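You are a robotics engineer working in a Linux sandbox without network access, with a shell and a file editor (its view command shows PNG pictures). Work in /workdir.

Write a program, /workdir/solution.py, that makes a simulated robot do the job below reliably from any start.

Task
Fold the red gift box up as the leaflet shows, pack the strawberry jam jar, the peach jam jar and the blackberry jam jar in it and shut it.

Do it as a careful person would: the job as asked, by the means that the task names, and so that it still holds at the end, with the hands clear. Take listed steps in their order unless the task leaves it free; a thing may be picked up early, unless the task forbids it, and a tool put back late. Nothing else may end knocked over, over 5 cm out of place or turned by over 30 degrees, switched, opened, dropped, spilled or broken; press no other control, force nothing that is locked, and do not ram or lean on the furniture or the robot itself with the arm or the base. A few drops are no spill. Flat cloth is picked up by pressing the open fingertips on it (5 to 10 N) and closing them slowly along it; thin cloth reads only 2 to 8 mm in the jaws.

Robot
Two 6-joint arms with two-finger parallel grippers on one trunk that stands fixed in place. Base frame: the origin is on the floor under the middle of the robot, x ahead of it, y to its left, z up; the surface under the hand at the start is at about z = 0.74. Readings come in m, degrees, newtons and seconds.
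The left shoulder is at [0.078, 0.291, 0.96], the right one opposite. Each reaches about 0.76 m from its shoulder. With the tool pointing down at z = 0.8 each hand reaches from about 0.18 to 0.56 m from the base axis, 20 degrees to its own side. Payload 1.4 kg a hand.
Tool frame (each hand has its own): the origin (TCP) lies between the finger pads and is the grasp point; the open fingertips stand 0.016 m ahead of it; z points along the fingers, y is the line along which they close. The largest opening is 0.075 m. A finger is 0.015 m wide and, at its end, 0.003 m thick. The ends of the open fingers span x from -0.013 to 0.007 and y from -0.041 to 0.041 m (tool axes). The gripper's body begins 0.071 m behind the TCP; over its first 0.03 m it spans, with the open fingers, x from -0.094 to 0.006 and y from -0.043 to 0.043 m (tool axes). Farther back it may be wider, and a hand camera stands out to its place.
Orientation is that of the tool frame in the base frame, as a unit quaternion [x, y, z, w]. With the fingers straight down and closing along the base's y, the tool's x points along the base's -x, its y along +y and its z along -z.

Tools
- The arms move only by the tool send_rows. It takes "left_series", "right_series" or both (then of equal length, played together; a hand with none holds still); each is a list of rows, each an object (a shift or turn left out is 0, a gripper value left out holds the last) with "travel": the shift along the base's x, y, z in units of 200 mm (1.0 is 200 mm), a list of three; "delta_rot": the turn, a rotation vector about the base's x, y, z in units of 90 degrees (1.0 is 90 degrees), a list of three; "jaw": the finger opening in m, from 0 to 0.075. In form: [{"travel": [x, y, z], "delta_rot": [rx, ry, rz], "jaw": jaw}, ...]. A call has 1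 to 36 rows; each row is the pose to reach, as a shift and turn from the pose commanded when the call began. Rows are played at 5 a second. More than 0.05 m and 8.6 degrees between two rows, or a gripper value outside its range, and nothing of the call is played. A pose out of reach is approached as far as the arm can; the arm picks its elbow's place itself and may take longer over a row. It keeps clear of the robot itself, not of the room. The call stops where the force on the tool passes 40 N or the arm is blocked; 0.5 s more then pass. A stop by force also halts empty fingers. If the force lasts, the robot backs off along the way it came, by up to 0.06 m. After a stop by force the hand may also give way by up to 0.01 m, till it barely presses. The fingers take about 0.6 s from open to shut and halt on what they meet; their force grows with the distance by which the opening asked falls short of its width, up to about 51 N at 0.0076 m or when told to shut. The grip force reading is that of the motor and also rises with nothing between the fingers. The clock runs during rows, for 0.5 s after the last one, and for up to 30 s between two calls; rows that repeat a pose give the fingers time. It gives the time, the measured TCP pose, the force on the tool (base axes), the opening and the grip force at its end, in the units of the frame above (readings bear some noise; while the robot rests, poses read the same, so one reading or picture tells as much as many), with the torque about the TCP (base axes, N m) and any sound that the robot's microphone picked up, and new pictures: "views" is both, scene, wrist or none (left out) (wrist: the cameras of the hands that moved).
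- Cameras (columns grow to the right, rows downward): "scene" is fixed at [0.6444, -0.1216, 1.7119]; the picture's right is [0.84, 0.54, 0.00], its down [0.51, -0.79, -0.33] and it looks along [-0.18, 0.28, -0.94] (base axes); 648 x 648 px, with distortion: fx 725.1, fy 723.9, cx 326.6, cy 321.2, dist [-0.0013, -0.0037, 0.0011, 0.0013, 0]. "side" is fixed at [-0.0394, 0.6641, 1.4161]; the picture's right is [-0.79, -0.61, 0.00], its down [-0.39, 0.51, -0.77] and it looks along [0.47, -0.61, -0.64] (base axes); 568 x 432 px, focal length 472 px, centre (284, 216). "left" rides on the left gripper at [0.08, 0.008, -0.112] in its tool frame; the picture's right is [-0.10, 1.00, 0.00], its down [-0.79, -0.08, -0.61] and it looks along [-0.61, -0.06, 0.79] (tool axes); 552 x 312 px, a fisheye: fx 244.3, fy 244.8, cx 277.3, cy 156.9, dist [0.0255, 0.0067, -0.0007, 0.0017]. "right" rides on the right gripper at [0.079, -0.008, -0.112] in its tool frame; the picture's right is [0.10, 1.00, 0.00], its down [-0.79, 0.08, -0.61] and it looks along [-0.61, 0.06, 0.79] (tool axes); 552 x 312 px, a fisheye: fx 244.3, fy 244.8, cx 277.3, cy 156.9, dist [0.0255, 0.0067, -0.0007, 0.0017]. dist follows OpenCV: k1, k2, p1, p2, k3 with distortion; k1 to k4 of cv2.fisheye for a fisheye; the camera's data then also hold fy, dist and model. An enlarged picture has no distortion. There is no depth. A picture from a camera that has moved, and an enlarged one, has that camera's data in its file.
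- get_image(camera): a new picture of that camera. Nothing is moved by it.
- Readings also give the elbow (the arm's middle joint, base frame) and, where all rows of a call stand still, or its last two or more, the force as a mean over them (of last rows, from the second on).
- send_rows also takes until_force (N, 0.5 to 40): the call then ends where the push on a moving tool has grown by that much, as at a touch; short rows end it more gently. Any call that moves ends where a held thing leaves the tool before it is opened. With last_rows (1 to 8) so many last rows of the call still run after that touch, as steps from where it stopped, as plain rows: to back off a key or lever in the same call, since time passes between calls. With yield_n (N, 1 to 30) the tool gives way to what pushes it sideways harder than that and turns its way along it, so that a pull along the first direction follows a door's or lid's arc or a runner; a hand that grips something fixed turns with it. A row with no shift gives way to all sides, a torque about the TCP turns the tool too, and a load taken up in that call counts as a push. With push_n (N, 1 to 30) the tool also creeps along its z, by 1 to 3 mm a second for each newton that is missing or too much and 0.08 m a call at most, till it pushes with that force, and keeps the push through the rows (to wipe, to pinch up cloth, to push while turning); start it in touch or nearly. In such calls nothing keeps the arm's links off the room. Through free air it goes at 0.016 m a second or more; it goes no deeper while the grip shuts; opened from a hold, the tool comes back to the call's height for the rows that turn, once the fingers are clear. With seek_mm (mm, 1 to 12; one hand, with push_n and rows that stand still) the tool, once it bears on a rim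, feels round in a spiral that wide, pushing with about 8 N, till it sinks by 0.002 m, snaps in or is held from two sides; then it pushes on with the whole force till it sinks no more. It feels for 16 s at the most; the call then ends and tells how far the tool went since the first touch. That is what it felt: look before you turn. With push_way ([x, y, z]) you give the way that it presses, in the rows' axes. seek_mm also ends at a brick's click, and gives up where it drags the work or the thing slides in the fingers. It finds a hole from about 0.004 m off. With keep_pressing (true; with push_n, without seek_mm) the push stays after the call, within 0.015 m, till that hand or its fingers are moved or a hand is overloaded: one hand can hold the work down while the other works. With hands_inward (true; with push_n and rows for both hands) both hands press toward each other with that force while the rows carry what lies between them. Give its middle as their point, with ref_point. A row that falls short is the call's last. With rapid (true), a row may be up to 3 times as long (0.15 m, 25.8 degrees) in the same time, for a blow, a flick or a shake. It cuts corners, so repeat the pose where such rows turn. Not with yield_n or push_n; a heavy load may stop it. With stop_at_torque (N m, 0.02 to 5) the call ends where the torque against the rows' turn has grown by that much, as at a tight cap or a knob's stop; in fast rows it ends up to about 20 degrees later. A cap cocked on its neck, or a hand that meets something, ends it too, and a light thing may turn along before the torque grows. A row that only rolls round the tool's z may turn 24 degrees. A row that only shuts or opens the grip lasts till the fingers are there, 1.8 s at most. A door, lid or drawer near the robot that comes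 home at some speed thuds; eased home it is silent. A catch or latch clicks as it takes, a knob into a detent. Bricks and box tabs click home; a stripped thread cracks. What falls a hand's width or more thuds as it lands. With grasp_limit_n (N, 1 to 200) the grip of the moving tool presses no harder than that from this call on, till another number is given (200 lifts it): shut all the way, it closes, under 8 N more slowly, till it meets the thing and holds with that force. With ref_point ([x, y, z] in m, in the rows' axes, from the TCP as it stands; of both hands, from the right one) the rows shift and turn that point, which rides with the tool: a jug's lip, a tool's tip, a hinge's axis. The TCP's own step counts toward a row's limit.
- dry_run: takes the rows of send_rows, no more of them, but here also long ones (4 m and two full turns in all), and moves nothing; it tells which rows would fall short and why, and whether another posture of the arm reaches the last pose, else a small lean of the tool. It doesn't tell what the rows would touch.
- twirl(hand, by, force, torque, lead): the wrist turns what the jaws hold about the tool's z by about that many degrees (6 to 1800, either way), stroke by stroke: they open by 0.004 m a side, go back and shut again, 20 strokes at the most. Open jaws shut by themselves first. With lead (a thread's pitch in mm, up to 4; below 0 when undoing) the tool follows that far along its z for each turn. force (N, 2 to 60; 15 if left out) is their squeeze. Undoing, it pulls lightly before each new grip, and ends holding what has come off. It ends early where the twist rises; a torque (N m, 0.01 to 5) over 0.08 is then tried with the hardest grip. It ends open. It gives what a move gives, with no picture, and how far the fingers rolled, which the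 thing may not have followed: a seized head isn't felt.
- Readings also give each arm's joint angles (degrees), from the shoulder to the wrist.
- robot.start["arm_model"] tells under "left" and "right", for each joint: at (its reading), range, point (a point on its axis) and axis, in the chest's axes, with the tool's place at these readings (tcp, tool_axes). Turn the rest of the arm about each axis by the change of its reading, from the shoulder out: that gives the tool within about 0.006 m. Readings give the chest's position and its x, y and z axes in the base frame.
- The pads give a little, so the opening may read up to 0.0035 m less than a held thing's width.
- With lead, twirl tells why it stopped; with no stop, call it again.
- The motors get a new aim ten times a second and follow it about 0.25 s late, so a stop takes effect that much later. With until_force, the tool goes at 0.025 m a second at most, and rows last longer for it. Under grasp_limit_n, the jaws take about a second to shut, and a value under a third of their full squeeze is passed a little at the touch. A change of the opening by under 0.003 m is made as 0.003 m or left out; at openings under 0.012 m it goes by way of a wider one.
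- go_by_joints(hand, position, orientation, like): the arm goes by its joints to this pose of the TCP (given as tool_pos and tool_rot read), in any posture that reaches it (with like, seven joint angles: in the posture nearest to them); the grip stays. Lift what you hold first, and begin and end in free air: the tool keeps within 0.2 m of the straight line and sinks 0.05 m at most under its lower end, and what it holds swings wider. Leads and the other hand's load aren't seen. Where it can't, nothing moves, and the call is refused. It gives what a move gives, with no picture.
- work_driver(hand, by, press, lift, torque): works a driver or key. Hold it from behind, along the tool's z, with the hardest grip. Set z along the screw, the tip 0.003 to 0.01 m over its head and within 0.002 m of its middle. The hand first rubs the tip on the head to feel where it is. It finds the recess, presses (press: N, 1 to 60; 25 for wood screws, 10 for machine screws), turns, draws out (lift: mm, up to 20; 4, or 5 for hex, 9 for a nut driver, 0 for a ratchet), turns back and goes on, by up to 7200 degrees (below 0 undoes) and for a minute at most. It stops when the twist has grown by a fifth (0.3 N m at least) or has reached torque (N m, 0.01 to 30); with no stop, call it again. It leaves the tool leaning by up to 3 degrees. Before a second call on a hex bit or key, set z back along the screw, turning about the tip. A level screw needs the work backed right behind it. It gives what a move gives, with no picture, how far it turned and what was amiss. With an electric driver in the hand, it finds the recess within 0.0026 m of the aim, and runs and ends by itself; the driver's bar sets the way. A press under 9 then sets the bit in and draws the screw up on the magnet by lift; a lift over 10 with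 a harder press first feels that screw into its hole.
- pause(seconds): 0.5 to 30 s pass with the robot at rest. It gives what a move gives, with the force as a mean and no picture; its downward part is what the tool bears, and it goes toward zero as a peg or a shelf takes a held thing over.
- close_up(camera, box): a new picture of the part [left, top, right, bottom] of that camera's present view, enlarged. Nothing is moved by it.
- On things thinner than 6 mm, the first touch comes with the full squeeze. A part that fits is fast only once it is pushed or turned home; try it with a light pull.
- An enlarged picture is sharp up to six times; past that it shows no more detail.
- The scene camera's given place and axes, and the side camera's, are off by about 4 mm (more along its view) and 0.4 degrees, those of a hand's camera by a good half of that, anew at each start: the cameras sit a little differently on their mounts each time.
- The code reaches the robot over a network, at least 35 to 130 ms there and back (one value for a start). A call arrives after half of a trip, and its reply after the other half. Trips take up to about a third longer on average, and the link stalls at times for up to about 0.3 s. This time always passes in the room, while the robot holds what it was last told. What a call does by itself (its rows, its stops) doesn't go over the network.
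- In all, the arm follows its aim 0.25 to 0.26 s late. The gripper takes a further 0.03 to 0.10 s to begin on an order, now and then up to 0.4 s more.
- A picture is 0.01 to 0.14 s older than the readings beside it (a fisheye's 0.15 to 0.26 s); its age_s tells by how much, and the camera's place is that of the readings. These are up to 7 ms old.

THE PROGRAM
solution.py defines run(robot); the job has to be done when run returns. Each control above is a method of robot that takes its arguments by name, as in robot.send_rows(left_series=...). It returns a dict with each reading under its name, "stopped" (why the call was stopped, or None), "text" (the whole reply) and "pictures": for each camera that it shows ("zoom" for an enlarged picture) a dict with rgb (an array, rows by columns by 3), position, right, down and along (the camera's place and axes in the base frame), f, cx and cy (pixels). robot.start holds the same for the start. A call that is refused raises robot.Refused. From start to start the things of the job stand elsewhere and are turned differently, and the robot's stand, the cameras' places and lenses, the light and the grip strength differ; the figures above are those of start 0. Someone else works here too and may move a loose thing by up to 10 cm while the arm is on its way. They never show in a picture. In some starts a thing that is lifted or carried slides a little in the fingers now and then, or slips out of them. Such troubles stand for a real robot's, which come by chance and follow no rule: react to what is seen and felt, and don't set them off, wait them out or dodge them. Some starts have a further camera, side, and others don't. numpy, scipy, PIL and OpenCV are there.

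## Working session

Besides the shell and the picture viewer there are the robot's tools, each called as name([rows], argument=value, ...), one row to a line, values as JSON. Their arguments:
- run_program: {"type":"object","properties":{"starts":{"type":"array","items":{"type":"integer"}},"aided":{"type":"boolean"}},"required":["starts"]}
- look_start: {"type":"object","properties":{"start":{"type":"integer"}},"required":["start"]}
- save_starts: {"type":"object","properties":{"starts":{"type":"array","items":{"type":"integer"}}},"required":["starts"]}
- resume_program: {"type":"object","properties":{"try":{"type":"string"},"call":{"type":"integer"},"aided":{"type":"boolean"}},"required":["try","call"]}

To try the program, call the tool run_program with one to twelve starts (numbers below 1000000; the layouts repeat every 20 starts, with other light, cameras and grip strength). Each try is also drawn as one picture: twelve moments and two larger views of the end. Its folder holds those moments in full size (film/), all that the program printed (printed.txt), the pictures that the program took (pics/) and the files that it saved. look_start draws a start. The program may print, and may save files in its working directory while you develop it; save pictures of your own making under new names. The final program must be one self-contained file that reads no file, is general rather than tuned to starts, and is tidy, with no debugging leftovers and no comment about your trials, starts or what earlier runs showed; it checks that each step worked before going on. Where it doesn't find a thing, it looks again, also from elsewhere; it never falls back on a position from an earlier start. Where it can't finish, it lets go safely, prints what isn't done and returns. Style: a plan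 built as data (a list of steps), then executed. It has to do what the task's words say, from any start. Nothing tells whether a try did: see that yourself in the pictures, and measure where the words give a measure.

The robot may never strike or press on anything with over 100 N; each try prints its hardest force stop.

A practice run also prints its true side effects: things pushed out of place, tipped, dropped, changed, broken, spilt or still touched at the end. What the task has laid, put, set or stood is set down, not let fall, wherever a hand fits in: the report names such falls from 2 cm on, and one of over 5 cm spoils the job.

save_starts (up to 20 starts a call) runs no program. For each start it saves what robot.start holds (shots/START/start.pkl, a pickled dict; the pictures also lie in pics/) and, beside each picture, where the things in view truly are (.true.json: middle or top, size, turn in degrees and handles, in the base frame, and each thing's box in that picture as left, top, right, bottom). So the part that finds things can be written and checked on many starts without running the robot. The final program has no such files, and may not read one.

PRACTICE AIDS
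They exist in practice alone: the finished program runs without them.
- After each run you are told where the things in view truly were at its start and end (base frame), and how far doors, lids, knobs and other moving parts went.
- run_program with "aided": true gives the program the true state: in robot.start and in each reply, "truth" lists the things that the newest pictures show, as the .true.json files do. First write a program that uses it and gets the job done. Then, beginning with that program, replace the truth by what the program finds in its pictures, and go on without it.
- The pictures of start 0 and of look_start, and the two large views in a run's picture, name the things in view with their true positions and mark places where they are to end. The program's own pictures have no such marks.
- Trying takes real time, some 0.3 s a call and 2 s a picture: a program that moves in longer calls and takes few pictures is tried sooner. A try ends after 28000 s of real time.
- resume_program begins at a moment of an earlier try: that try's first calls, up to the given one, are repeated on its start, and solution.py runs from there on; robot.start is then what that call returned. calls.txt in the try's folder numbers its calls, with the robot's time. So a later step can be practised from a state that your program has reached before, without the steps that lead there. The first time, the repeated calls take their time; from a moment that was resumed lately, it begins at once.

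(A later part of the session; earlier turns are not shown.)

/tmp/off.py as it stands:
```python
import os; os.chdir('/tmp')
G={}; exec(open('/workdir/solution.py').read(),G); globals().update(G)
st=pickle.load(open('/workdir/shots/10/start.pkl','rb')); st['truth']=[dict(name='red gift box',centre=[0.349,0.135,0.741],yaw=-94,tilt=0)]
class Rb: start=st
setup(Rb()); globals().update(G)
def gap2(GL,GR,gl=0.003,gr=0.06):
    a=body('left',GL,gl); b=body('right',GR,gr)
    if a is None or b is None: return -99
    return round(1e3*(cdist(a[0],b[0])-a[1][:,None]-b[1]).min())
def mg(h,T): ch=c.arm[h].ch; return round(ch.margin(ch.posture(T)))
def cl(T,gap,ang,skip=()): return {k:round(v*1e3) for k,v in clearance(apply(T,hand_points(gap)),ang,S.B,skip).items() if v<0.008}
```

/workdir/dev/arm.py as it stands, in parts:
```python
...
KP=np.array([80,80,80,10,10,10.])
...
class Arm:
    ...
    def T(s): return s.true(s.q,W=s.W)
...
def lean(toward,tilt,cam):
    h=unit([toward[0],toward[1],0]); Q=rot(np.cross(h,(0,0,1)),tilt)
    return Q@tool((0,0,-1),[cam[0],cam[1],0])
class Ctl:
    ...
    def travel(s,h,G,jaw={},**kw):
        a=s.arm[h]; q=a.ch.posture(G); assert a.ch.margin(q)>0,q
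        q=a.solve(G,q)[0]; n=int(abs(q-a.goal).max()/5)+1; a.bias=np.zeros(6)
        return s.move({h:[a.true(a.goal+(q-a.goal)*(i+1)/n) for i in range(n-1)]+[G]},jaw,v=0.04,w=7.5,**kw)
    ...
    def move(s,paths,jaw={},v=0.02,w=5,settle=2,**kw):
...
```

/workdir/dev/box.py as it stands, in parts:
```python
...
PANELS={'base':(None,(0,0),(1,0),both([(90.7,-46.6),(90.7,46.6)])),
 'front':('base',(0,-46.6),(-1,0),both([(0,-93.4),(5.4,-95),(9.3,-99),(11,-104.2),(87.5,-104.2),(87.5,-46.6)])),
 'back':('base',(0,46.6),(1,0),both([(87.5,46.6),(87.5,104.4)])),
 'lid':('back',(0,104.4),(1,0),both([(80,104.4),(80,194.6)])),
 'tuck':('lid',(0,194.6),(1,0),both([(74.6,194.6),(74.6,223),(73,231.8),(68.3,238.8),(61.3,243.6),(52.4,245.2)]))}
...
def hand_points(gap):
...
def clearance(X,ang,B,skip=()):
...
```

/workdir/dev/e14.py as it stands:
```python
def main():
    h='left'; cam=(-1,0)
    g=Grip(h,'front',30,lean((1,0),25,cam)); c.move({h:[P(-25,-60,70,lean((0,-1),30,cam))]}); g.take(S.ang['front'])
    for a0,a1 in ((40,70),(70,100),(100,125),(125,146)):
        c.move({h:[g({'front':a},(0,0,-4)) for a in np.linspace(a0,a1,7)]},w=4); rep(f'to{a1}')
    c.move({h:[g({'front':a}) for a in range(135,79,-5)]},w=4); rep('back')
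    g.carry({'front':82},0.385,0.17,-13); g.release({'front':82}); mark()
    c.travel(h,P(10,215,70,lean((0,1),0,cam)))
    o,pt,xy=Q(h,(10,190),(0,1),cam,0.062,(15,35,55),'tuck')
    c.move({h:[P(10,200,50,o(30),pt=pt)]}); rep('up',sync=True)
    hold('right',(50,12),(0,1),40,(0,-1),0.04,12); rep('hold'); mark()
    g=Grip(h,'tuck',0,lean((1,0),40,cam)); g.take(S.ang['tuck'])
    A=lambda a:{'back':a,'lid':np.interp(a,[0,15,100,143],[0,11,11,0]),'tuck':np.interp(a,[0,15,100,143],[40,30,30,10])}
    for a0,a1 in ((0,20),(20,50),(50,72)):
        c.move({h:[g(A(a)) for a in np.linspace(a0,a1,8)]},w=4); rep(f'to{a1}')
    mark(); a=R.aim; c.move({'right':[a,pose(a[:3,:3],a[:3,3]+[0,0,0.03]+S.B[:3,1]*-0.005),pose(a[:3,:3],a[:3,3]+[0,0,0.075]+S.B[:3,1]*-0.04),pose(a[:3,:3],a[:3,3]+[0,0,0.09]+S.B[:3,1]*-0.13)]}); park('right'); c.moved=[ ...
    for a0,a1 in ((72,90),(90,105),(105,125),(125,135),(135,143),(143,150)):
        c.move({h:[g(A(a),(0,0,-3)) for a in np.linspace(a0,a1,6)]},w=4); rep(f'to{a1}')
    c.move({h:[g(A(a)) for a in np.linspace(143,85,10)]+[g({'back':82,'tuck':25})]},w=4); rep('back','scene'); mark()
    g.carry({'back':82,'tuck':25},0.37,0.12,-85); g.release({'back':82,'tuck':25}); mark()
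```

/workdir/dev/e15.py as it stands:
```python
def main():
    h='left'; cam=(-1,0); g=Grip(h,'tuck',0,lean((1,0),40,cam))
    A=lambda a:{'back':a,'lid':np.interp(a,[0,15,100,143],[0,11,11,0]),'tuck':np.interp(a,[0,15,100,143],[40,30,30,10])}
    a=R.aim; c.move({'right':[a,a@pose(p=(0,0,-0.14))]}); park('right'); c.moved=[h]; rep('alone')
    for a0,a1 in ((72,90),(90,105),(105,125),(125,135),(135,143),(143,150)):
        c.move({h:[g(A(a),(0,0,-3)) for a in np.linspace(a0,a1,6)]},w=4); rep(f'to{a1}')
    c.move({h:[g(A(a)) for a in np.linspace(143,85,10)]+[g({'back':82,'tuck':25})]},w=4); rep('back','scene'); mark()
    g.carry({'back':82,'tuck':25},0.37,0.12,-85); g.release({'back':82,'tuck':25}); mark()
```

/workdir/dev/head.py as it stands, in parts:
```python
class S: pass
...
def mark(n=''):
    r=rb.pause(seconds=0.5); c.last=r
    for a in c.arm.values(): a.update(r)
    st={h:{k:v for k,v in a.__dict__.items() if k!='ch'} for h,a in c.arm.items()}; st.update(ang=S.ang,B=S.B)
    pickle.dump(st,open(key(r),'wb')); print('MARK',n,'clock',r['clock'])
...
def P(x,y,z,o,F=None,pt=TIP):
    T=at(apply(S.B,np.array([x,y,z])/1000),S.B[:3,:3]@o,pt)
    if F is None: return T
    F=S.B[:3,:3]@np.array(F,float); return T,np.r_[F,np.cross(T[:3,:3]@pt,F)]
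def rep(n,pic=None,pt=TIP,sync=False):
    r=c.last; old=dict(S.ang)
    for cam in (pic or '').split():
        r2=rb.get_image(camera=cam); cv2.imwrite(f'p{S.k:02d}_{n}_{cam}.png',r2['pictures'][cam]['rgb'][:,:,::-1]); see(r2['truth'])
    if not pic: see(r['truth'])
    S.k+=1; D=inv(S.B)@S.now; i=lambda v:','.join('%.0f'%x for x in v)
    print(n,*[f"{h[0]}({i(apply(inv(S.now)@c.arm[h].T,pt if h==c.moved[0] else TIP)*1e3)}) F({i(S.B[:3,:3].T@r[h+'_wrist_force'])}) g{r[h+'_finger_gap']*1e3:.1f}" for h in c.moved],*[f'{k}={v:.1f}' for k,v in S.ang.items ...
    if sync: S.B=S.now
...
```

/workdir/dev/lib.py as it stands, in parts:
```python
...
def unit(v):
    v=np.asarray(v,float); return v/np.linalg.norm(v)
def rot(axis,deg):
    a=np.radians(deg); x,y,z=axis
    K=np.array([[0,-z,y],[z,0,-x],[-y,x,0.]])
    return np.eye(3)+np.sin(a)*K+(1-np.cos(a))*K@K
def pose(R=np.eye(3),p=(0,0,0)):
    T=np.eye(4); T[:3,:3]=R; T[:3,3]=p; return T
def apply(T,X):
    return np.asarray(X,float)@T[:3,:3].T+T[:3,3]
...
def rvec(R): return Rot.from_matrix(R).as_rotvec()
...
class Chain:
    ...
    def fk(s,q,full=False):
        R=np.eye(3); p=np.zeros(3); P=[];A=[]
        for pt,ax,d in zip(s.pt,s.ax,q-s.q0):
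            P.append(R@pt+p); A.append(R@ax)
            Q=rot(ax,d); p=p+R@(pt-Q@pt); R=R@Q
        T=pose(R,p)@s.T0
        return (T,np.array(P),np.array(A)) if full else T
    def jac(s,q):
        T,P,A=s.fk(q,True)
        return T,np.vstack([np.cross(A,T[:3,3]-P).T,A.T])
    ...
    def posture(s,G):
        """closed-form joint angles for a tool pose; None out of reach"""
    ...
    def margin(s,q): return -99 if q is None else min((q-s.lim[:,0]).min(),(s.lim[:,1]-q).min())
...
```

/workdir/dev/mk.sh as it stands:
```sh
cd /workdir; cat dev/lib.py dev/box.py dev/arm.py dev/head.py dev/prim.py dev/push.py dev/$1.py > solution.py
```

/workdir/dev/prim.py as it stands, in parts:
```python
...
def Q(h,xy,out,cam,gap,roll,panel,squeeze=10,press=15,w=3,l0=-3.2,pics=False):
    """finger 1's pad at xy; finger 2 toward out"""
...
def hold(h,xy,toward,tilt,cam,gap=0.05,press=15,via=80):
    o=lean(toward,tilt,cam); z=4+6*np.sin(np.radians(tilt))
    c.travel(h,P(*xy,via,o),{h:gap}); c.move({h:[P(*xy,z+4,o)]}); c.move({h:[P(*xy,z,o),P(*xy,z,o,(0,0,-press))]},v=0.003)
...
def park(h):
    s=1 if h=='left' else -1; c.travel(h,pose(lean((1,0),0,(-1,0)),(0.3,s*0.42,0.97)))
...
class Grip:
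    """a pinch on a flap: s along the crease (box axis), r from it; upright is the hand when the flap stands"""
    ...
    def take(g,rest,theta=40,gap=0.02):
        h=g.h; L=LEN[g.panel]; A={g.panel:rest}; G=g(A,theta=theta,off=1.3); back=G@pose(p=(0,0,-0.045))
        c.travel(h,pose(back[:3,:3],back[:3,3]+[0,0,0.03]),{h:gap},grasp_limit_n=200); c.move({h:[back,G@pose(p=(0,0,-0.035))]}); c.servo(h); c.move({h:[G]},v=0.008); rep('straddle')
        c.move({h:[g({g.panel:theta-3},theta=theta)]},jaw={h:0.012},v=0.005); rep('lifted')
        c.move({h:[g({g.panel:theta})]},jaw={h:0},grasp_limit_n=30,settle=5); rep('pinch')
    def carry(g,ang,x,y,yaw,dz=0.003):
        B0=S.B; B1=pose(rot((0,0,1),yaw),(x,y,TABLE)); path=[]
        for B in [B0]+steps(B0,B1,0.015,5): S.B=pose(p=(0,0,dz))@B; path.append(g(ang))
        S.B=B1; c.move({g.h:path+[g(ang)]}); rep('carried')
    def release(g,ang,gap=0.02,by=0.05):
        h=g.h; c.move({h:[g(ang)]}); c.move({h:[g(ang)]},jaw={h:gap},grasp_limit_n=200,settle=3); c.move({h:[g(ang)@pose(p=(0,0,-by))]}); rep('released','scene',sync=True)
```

```bash
cd /workdir
cat > /tmp/f4.py <<'EOF'
exec(open('/tmp/off.py').read())
import sys
rng=np.random.default_rng(int(sys.argv[1])); X0=float(sys.argv[2])
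HPs=hand_points(0.03)[::9]
def one(h,T):
    ch=c.arm[h].ch; q=ch.posture(T)
    if q is None: return -99,None
    _,J,A=ch.fk(q,True); H=apply(T,HPs); X=np.vstack([H,J[3:]]); r=np.r_[np.zeros(len(H)),[.04]*3]
    m=(np.hypot(np.maximum(X[:,0]-0.155,0),np.maximum(X[:,2]-0.91,0))-r).min()*1e3
    el=np.degrees(np.arccos(unit(J[2]-J[1])@unit(J[3]-J[2])))
    K=np.vstack([np.linspace(u,v,6) for u,v in zip(J[2:5],J[3:6])])
    return min(ch.margin(q),(m-25)/2,el-15),(np.vstack([H,K]),np.r_[np.zeros(len(H)),np.full(len(K),.04)])
A=lambda a:{'front':78,'back':a,'lid':np.interp(a,[0,15,100,143],[0,11,9,0]),'tuck':np.interp(a,[0,15,60,100,143],[40,30,30,12,8])}
def score(v,show=False):
    y,yaw,s,psi,hx,hy,az,t,caz=v; S.B=pose(rot((0,0,1),yaw),(X0,y,.74)); g=Grip('left','tuck',s,lean((1,0),psi,(-1,0)))
    Lp=[one('left',T) for T in [P(s,220,4,lean((0,1),0,(-1,0))),P(s,205,20,lean((0,1),55,(-1,0))),g({'tuck':40})@pose(p=(0,0,-.03))]+[g(A(a)) for a in (80,102,143)]]
    d=lambda a:(np.cos(np.radians(a)),np.sin(np.radians(a)))
    H=P(hx,hy,8,lean(d(az),t,d(az+180+caz))); Rp=[one('right',T) for T in (H,H@pose(p=(0,0,-.08)))]
    m=[x[0] for x in Lp+Rp]
    if min(m)<-50: return -99
    m+=[((cdist(a[1][0],b[1][0])-a[1][1][:,None]-b[1][1]).min()*1e3-25)/2 for a,b in ((Lp[3],Rp[0]),(Lp[4],Rp[0]),(Lp[4],Rp[1]))]
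    Hp=apply(H,hand_points(0.04)[::3]); keep=('front','ear_fR','ear_bR','wingR','lid','back')
    k=clearance(Hp,A(102),S.B,[n for n in PANELS if n not in keep]); k.pop('table'); m+=[min(k.values())*1e3,(Hp[:,2].min()-.74)*1e3+15,(Hp[np.linalg.norm(Hp-H[:3,3],axis=1)>.06,2].min()-.74)*1e3-10]
    if show: print(v.round(2),np.round(m))
    return min(m)
lo=np.array([0.13,-45,-60,10,100,-25,45,15,-90]); hi=np.array([0.24,0,40,45,150,30,200,50,90])
from scipy.optimize import differential_evolution
r=differential_evolution(lambda v:-score(v),list(zip(lo,hi)),popsize=6,maxiter=60,seed=int(sys.argv[1]),polish=False,tol=0); print(X0,-r.fun); score(r.x,True)
EOF
(timeout 500 python3 /tmp/f4.py 1 0.37 & timeout 500 python3 /tmp/f4.py 2 0.42; wait)
```

```text
0.42 14.98085677537349
[  0.14 -22.31 -11.35  43.24 147.07 -22.69  73.93  32.11 -28.29] [35. 33. 26. 48. 43. 16. 18. 37. 38. 15. 30. 15. 15. 39.]
0.37 13.114174082771587
[  0.17 -24.57  38.59  39.71 149.75 -23.48 104.42  33.05 -42.4 ] [34. 34. 28. 49. 43. 13. 15. 28. 34. 13. 32. 15. 13. 34.]
```

```bash
cd /workdir; sed -i 's/lo=np.array(\[0.13,-45,-60,10,100,-25,45,15,-90\]); hi=np.array(\[0.24,0,40,45,150,30,200,50,90\])/lo=np.array([0.14,-45,-60,10,110,5,45,15,-90]); hi=np.array([0.24,0,40,45,185,30,200,50,90])/' /tmp/f4.py; (timeout 500 python3 /tmp/f4.py 1 0.36 & timeout 500 python3 /tmp/f4.py 2 0.42; wait); (timeout 500 python3 /tmp/f4.py 3 0.38 & timeout 500 python3 /tmp/f4.py 4 0.40; wait)
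```

```text
0.42 17.228725223935356
[  0.14 -26.65  -2.2   37.78 184.59   6.21  82.16  42.28  -7.56] [29. 34. 21. 55. 50. 18. 19. 43. 43. 19. 34. 18. 17. 33.]
0.36 13.648401565189399
[  0.14 -17.31  37.77  43.63 166.02   6.25 114.83  48.19  16.24] [42. 33. 26. 46. 35. 14. 17. 26. 38. 14. 31. 16. 14. 14.]
0.38 16.724859651634947
[  0.16 -23.13  32.95  39.32 184.62   5.49  99.99  45.35  -7.9 ] [34. 34. 28. 52. 45. 17. 18. 37. 43. 18. 40. 18. 17. 26.]
0.4 17.070754898054417
[  0.16 -26.4   24.82  40.15 184.49   9.22  90.39  46.12  -6.5 ] [27. 34. 26. 53. 51. 19. 26. 48. 43. 17. 33. 17. 17. 23.]
```

```bash
cd /workdir; python3 - <<'EOF'
s=open('dev/e14.py').read()
i=s.index("    g.carry({'front':82}")
open('dev/e14.py','w').write(s[:i]+'''    g.carry({'front':82},0.385,0.16,-24); g.release({'front':84}); mark()
    c.travel(h,P(30,215,70,lean((0,1),0,cam)))
    o,pt,xy=Q(h,(30,190),(0,1),cam,0.062,(55,),'tuck')
    c.move({h:[P(30,200,50,o(30),pt=pt)]}); rep('up',sync=True)
    hold('right',(172,12),(0,1),42,(0,-1),0.03,16); rep('hold'); mark()
    g=Grip(h,'tuck',25,lean((1,0),40,cam)); g.take(S.ang['tuck'])
    A=lambda a:{'back':a,'lid':np.interp(a,[0,15,100,143],[0,11,9,0]),'tuck':np.interp(a,[0,15,60,100,143],[40,30,30,12,8])}
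    for a0,a1 in ((0,20),(20,50),(50,80),(80,102)):
        c.move({h:[g(A(a)) for a in np.linspace(a0,a1,8)]},w=4); rep(f'to{a1}')
    mark(); c.move({h:[g(A(104),(0,0,-5))]}); rep('bear')
    a=R.aim; c.move({'right':[a,a@pose(p=(0,0,-0.08))]}); park('right'); c.moved=[h]; rep('alone')
    for a0,a1 in ((104,115),(115,125),(125,135),(135,143),(143,150)):
        c.move({h:[g(A(a),(0,0,-4)) for a in np.linspace(a0,a1,6)]},w=4); rep(f'to{a1}')
    c.move({h:[g(A(a)) for a in np.linspace(143,105,6)]+[g({'back':82,'tuck':25})]},w=4); rep('back','scene'); mark()
    g.carry({'back':82,'tuck':25},0.37,0.12,-85); g.release({'back':82,'tuck':25}); mark()
''')
EOF
sh dev/mk.sh e14; python3 dev/dry.py 104.1
```

```text
dry ok, calls 48
```

resume_program(try="037_start10", call=47, aided=true)

```text
start 10: the program ran to its end; ended at 192 s after 37 calls; force stops 0; side effects: gift right inner is still touched; picture: runs/042_start10/film.png
truly, at the start (base frame, m): red gift box middle [0.349, 0.135, 0.741], turned -94.0 degrees; strawberry jam jar middle [0.284, -0.252, 0.761], turned -77.0 degrees; red gift box inside top [0.353, 0.135, 0.743], turned -94.0 degrees; peach jam jar middle [0.357, -0.235, 0.761], turned -77.0 degrees; blackberry jam jar middle [0.43, -0.218, 0.761], turned -77.0 degrees; tasting jar tray middle [0.357, -0.235, 0.746], turned -77.0 degrees; red gift box front wall middle [0.274, 0.14, 0.741], turned to 0.0 degrees (shut 90.0, open 0.0); red gift box right front ear middle [0.268, 0.033, 0.741], turned to -0.0 degrees (shut 90.0, open 0.0); red gift box right outer wall middle [0.341, 0.015, 0.741], turned to -0.0 degrees (shut 90.0, open 0.0); red gift box right inner wall middle [0.336, -0.049, 0.741], turned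 to -0.0 degrees (shut 90.0, open 0.0); red gift box back wall middle [0.425, 0.13, 0.741], turned to -0.0 degrees (shut 90.0, open 0.0); red gift box right wall top middle [0.338, -0.017, 0.741], turned to -0.0 degrees (shut 90.0, open 0.0); red gift box right back ear middle [0.415, 0.022, 0.741], turned to 0.0 degrees (shut 90.0, open 0.0); red gift box left front ear middle [0.283, 0.247, 0.741], turned to -0.0 degrees (shut 90.0, open 0.0); red gift box left outer wall middle [0.358, 0.255, 0.741], turned to -0.0 degrees (shut 90.0, open 0.0); red gift box left back ear middle [0.43, 0.237, 0.741], turned to 0.0 degrees (shut 90.0, open 0.0)
truly, at the end (base frame, m): red gift box middle [0.391, 0.165, 0.742], turned -23.0 degrees; strawberry jam jar middle [0.284, -0.252, 0.761], turned -77.0 degrees; red gift box inside top [0.393, 0.169, 0.743], turned -23.0 degrees; peach jam jar middle [0.357, -0.235, 0.761], turned -77.0 degrees; blackberry jam jar middle [0.43, -0.218, 0.761], turned -77.0 degrees; red gift box right wall top middle [0.531, 0.105, 0.741], turned to -0.0 degrees (shut 90.0, open 0.0); red gift box right inner wall middle [0.56, 0.092, 0.741], turned to 0.0 degrees (shut 90.0, open 0.0); red gift box right outer wall middle [0.501, 0.118, 0.742], turned to -0.0 degrees (shut 90.0, open 0.0); red gift box right front ear middle [0.468, 0.073, 0.768], turned to -1.2 degrees (shut 90.0, open 0.0); red gift box tuck flap middle [0.477, 0.365, 0.752], turned to 24.5 degrees (shut 90.0, open 0.0); red gift box right back ear middle [0.519, 0.191, 0.742], turned to 1.0 degrees (shut 90.0, open 0.0); red gift box lid middle [0.45, 0.302, 0.742], turned to -0.1 degrees (shut 90.0, open 0.0); red gift box right lid wing middle [0.542, 0.262, 0.742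], turned to 1.0 degrees (shut 90.0, open 0.0); red gift box left lid wing middle [0.358, 0.342, 0.742], turned to 0.5 degrees (shut 90.0, open 0.0); red gift box front wall middle [0.37, 0.116, 0.769], turned to 75.5 degrees (shut 90.0, open 0.0); red gift box back wall middle [0.421, 0.235, 0.742], turned to 0.0 degrees (shut 90.0, open 0.0)
truly, parts that move: red gift box front wall turns from 90 (shut) to 0 (open) degrees: 0 at the start, 0 to 141.9 on the way, 75.5 at the end; red gift box right front ear turns from 90 (shut) to 0 (open) degrees: -0 at the start, -8.5 to -0 on the way, -1.2 at the end; red gift box right outer wall turns from 90 (shut) to 0 (open) degrees: -0 at the start, -0 to 1.1 on the way, -0 at the end; red gift box right inner wall turns from 90 (shut) to 0 (open) degrees: -0 at the start, -0 to -0 on the way, 0 at the end; red gift box back wall turns from 90 (shut) to 0 (open) degrees: -0 at the start, -0.1 to 1.3 on the way, 0 at the end; red gift box right wall top turns from 90 (shut) to 0 (open) degrees: -0 at the start, -0 to -0 on the way, -0 at the end; red gift box right back ear turns from 90 (shut) to 0 (open) degrees: 0 at the start, 0 to 1 on the way, 1 at the end; red gift box left front ear turns from 90 (shut) to 0 (open) degrees: -0 at the start, -8.5 to -0 on the way, -1.2 at the end
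straddle l(37,-83,14) F(-0,-1,2) g19.5 box 0,-0,-0,2,0 
lifted l(35,-80,22) F(2,-4,-2) g11.6 front=24.1 box 3,2,-0,7,2 
pinch l(35,-75,26) F(1,-4,-2) g2.6 front=37.7 back=1.3 box 2,0,1,3,2 
to70 l(35,-62,34) F(2,-3,2) g2.6 front=67.8 back=0.0 box 2,2,1,2,1 
to100 l(36,-43,37) F(3,-2,2) g2.6 front=98.2 outerR=1.1 box 3,4,-0,3,1 
to125 l(35,-28,32) F(-5,-1,8) g2.6 front=123.7 box 3,5,-1,2,0 
to146 l(36,-19,25) F(-4,-1,8) g3.0 front=141.9 back=1.0 ear_fL=-8.5 ear_fR=-8.5 outerR=0.1 box 3,5,-1,2,1 
back l(36,-53,38) F(-4,3,1) g2.6 front=79.4 ear_fL=-1.2 ear_fR=-1.2 box 4,-1,-0,3,1 
carried l(37,-52,37) F(0,0,2) g2.6 front=81.5 back=0.0 box 2,3,0,3,1 
released l(15,-57,83) F(4,0,-1) g19.8 front=75.8 box 2,3,0,2,0 
MARK  clock 150.5
press l(30,193,4) F(-7,-3,16) g61.7 wingL=0.5 wingR=0.8 box -0,0,0,2,0 
squeeze l(30,196,4) F(-2,0,17) g48.8 box 1,4,0,2,0 
roll55 S9.1 l(29,194,5) F(0,0,16) g47.5 tuck=56.6 box 1,3,0,2,0 
open l(25,196,10) F(4,-1,-3) g74.6 tuck=24.5 box 1,4,0,2,0 
up l(29,234,68) F(-0,-1,-2) g74.6 box 0,0,0,2,0 
ODD stopped in row 10 (right hand): the arm was blocked (hand on something outside); the commanded pose is now the measured one []
ABORT
```

```bash
cd /workdir; tail -5 runs/042_start10/calls.txt; ls runs/042_start10/film; python3 - <<'EOF'
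import cv2
im=cv2.imread('/workdir/runs/042_start10/film.png'); cv2.imwrite('/tmp/a.png',im[600:])
EOF
```

```text
80 178.3 s send_rows
81 180.6 s send_rows
82 186.8 s send_rows
83 188.6 s send_rows
84 191.7 s send_rows
00_103s.png
01_111s.png
02_117s.png
03_126s.png
04_134s.png
05_142s.png
06_149s.png
07_158s.png
08_169s.png
09_178s.png
10_189s.png
11_192s.png
```

View /tmp/a.png

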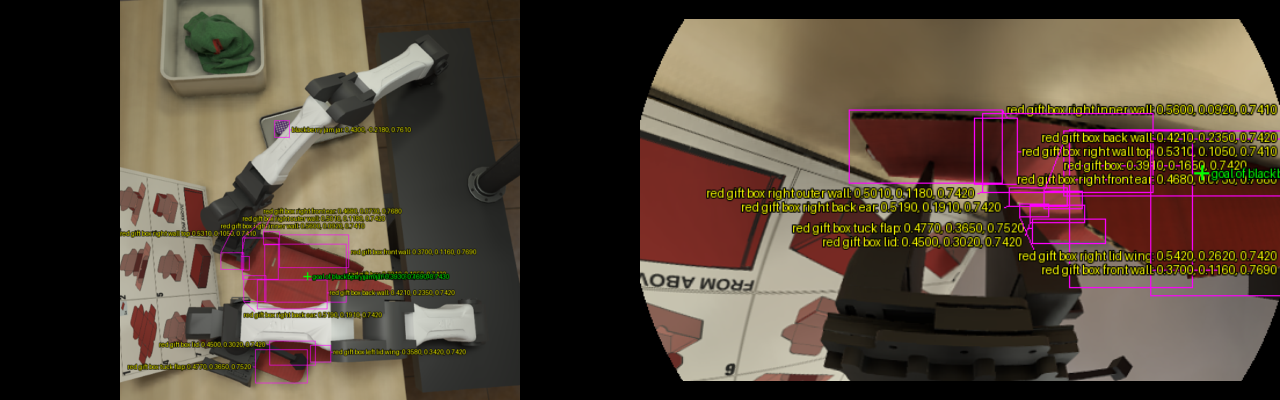

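```bash
cd /workdir; grep pause runs/042_start10/calls.txt; python3 - <<'EOF'
s=open('dev/e14.py').read()
i=s.index("    c.travel(h,P(30,215")
s="def main():\n    h='left'; cam=(-1,0)\n"+s[i:].replace("(0,1),42,(0,-1),0.03,16)","(0,1),40,(0,-1),0.03,11)")
open('dev/e15.py','w').write(s)
EOF
sh dev/mk.sh e15; python3 dev/dry.py 150.5
```

```text
32 73.2 s pause
47 104.1 s pause
69 150.5 s pause
dry ok, calls 33
```

resume_program(try="042_start10", call=69, aided=true)

```text
start 10: the program ran to its end; ended at 192 s after 15 calls; force stops 0; side effects: gift right inner is still touched; picture: runs/043_start10/film.png
truly, at the start (base frame, m): red gift box middle [0.349, 0.135, 0.741], turned -94.0 degrees; strawberry jam jar middle [0.284, -0.252, 0.761], turned -77.0 degrees; red gift box inside top [0.353, 0.135, 0.743], turned -94.0 degrees; peach jam jar middle [0.357, -0.235, 0.761], turned -77.0 degrees; blackberry jam jar middle [0.43, -0.218, 0.761], turned -77.0 degrees; tasting jar tray middle [0.357, -0.235, 0.746], turned -77.0 degrees; red gift box front wall middle [0.274, 0.14, 0.741], turned to 0.0 degrees (shut 90.0, open 0.0); red gift box right front ear middle [0.268, 0.033, 0.741], turned to -0.0 degrees (shut 90.0, open 0.0); red gift box right outer wall middle [0.341, 0.015, 0.741], turned to -0.0 degrees (shut 90.0, open 0.0); red gift box right inner wall middle [0.336, -0.049, 0.741], turned to -0.0 degrees (shut 90.0, open 0.0); red gift box back wall middle [0.425, 0.13, 0.741], turned to -0.0 degrees (shut 90.0, open 0.0); red gift box right wall top middle [0.338, -0.017, 0.741], turned to -0.0 degrees (shut 90.0, open 0.0); red gift box right back ear middle [0.415, 0.022, 0.741], turned to 0.0 degrees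 (shut 90.0, open 0.0); red gift box left front ear middle [0.283, 0.247, 0.741], turned to -0.0 degrees (shut 90.0, open 0.0); red gift box left outer wall middle [0.358, 0.255, 0.741], turned to -0.0 degrees (shut 90.0, open 0.0); red gift box left back ear middle [0.43, 0.237, 0.741], turned to 0.0 degrees (shut 90.0, open 0.0)
truly, at the end (base frame, m): red gift box middle [0.391, 0.166, 0.742], turned -24.0 degrees; strawberry jam jar middle [0.284, -0.252, 0.761], turned -77.0 degrees; red gift box inside top [0.393, 0.169, 0.743], turned -24.0 degrees; peach jam jar middle [0.357, -0.235, 0.761], turned -77.0 degrees; blackberry jam jar middle [0.43, -0.218, 0.761], turned -77.0 degrees; red gift box right wall top middle [0.531, 0.104, 0.741], turned to -0.1 degrees (shut 90.0, open 0.0); red gift box right inner wall middle [0.56, 0.092, 0.741], turned to 0.1 degrees (shut 90.0, open 0.0); red gift box right outer wall middle [0.501, 0.117, 0.742], turned to -0.0 degrees (shut 90.0, open 0.0); red gift box tuck flap middle [0.478, 0.365, 0.752], turned to 24.8 degrees (shut 90.0, open 0.0); red gift box right front ear middle [0.468, 0.073, 0.768], turned to -1.2 degrees (shut 90.0, open 0.0); red gift box right back ear middle [0.519, 0.19, 0.742], turned to 1.0 degrees (shut 90.0, open 0.0); red gift box lid middle [0.451, 0.302, 0.742], turned to -0.1 degrees (shut 90.0, open 0.0); red gift box right lid wing middle [0.543, 0.262, 0.742], turned to 0.8 degrees (shut 90.0, open 0.0); red gift box left lid wing middle [0.359, 0.342, 0.742], turned to 0.5 degrees (shut 90.0, open 0.0); gift box leaflet middle [0.709, 0.144, 0.873], turned -83.0 degrees; red gift box back wall middle [0.422, 0.235, 0.742], turned to 0.1 degrees (shut 90.0, open 0.0)
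truly, parts that move: red gift box front wall turns from 90 (shut) to 0 (open) degrees: 0 at the start, 0 to 141.9 on the way, 75.6 at the end; red gift box right front ear turns from 90 (shut) to 0 (open) degrees: -0 at the start, -8.5 to -0 on the way, -1.2 at the end; red gift box right outer wall turns from 90 (shut) to 0 (open) degrees: -0 at the start, -0 to 1.1 on the way, -0 at the end; red gift box right inner wall turns from 90 (shut) to 0 (open) degrees: -0 at the start, -0 to 0.2 on the way, 0.1 at the end; red gift box back wall turns from 90 (shut) to 0 (open) degrees: -0 at the start, -0.1 to 1.3 on the way, 0.1 at the end; red gift box right wall top turns from 90 (shut) to 0 (open) degrees: -0 at the start, -0.1 to -0 on the way, -0.1 at the end; red gift box right back ear turns from 90 (shut) to 0 (open) degrees: 0 at the start, 0 to 1 on the way, 1 at the end; red gift box left front ear turns from 90 (shut) to 0 (open) degrees: -0 at the start, -8.5 to -0 on the way, -1.2 at the end
press l(29,191,4) F(-6,-5,18) g61.4 wingL=0.5 wingR=0.8 box -0,0,0,2,0 
squeeze l(29,196,4) F(-5,-3,16) g48.5 box 2,4,0,2,0 
roll55 S7.5 l(27,194,5) F(-0,-1,17) g47.9 tuck=56.6 box 2,4,0,2,0 
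open l(27,196,11) F(3,-1,-3) g74.6 tuck=24.8 box 2,4,0,2,0 
up l(28,234,67) F(-2,-2,-1) g74.6 box 0,0,0,2,0 
ODD stopped in row 8 (right hand): the arm was blocked (hand on something outside); the commanded pose is now the measured one []
ABORT
```

```bash
cd /workdir; cat > /tmp/f5.py <<'EOF'
exec(open('/tmp/off.py').read())
def offs(h,B,xy,t,F,tw=(0,1),cam=(0,-1)):
    S.B=pose(rot((0,0,1),B[2]),(*B[:2],.74)); G,W=P(*xy,8,lean(tw,t,cam),(0,0,-F)); a=c.arm[h]; q=a.ch.posture(G); dq=np.degrees(a.ch.jac(q)[1].T@W/KP); T=a.ch.fk(q+dq)
    print(h,F,dq.round(1),((T[:3,3]-G[:3,3])*1e3).round(),np.degrees(np.linalg.norm(rvec(T[:3,:3]@G[:3,:3].T))).round(1))
offs('right',(0.384,0.175,-13),(50,12),40,12); offs('right',(0.391,0.166,-24),(172,12),40,11); offs('right',(0.40,0.19,-12),(-20,5),28,15)
offs('left',(0.391,0.166,-24),(30,190),55,15,(0,1),(-1,0)); offs('left',(0.391,0.166,-24),(30,190),0,15,(0,1),(-1,0));offs('right',(0.349,0.135,-94),(60,30),30,20,(-1,0),(1,0))
EOF
python3 /tmp/f5.py; grep -l "blocked" runs/*/printed.txt
```

```text
right 12 [0.  5.  3.  8.  2.3 0. ] [-42. -56. -75.] 16.2
right 11 [0.  4.9 2.9 7.3 2.1 0. ] [-48. -42. -76.] 15.2
right 15 [0.  6.2 3.5 6.5 1.4 0. ] [-37. -61. -78.] 16.2
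left 15 [  0.    4.2   1.8  -1.1 -13.    3.1] [-28. -18. -63.] 13.4
left 15 [ 0.   4.5  2.1 -3.4 -1.6  0. ] [-15.  -5. -42.] 3.5
right 20 [0.  6.7 4.  8.1 3.6 0. ] [-54. -71. -69.] 19.0
runs/023_start10/printed.txt
runs/036_start10/printed.txt
runs/042_start10/printed.txt
runs/043_start10/printed.txt
```

```bash
cd /workdir; ls; ls dev dev/an; wc -l dev/*.py
```

```text
dev
pics
runs
shots
solution.py
start0
dev:
an
arm.py
box.py
cal10.pkl
dry.py
e1.py
e10.py
e11.py
e12.py
e13.py
e14.py
e15.py
e2.py
e3.py
e4.py
e5.py
e6.py
e7.py
e8.py
e9.py
head.py
lib.py
mk.sh
mont.py
ortho.png
prim.py
push.py
state

dev/an:
an.py
an2.py
an3.py
an4.py
an5.py
cal.py
feas.py
   86 dev/arm.py
   48 dev/box.py
   45 dev/dry.py
   38 dev/e1.py
   16 dev/e10.py
   14 dev/e11.py
   20 dev/e12.py
   20 dev/e13.py
   21 dev/e14.py
   16 dev/e15.py
   18 dev/e2.py
   25 dev/e3.py
   19 dev/e4.py
   23 dev/e5.py
   16 dev/e6.py
   15 dev/e7.py
    6 dev/e8.py
   18 dev/e9.py
   64 dev/head.py
  120 dev/lib.py
   17 dev/mont.py
   65 dev/prim.py
   48 dev/push.py
  778 total
```

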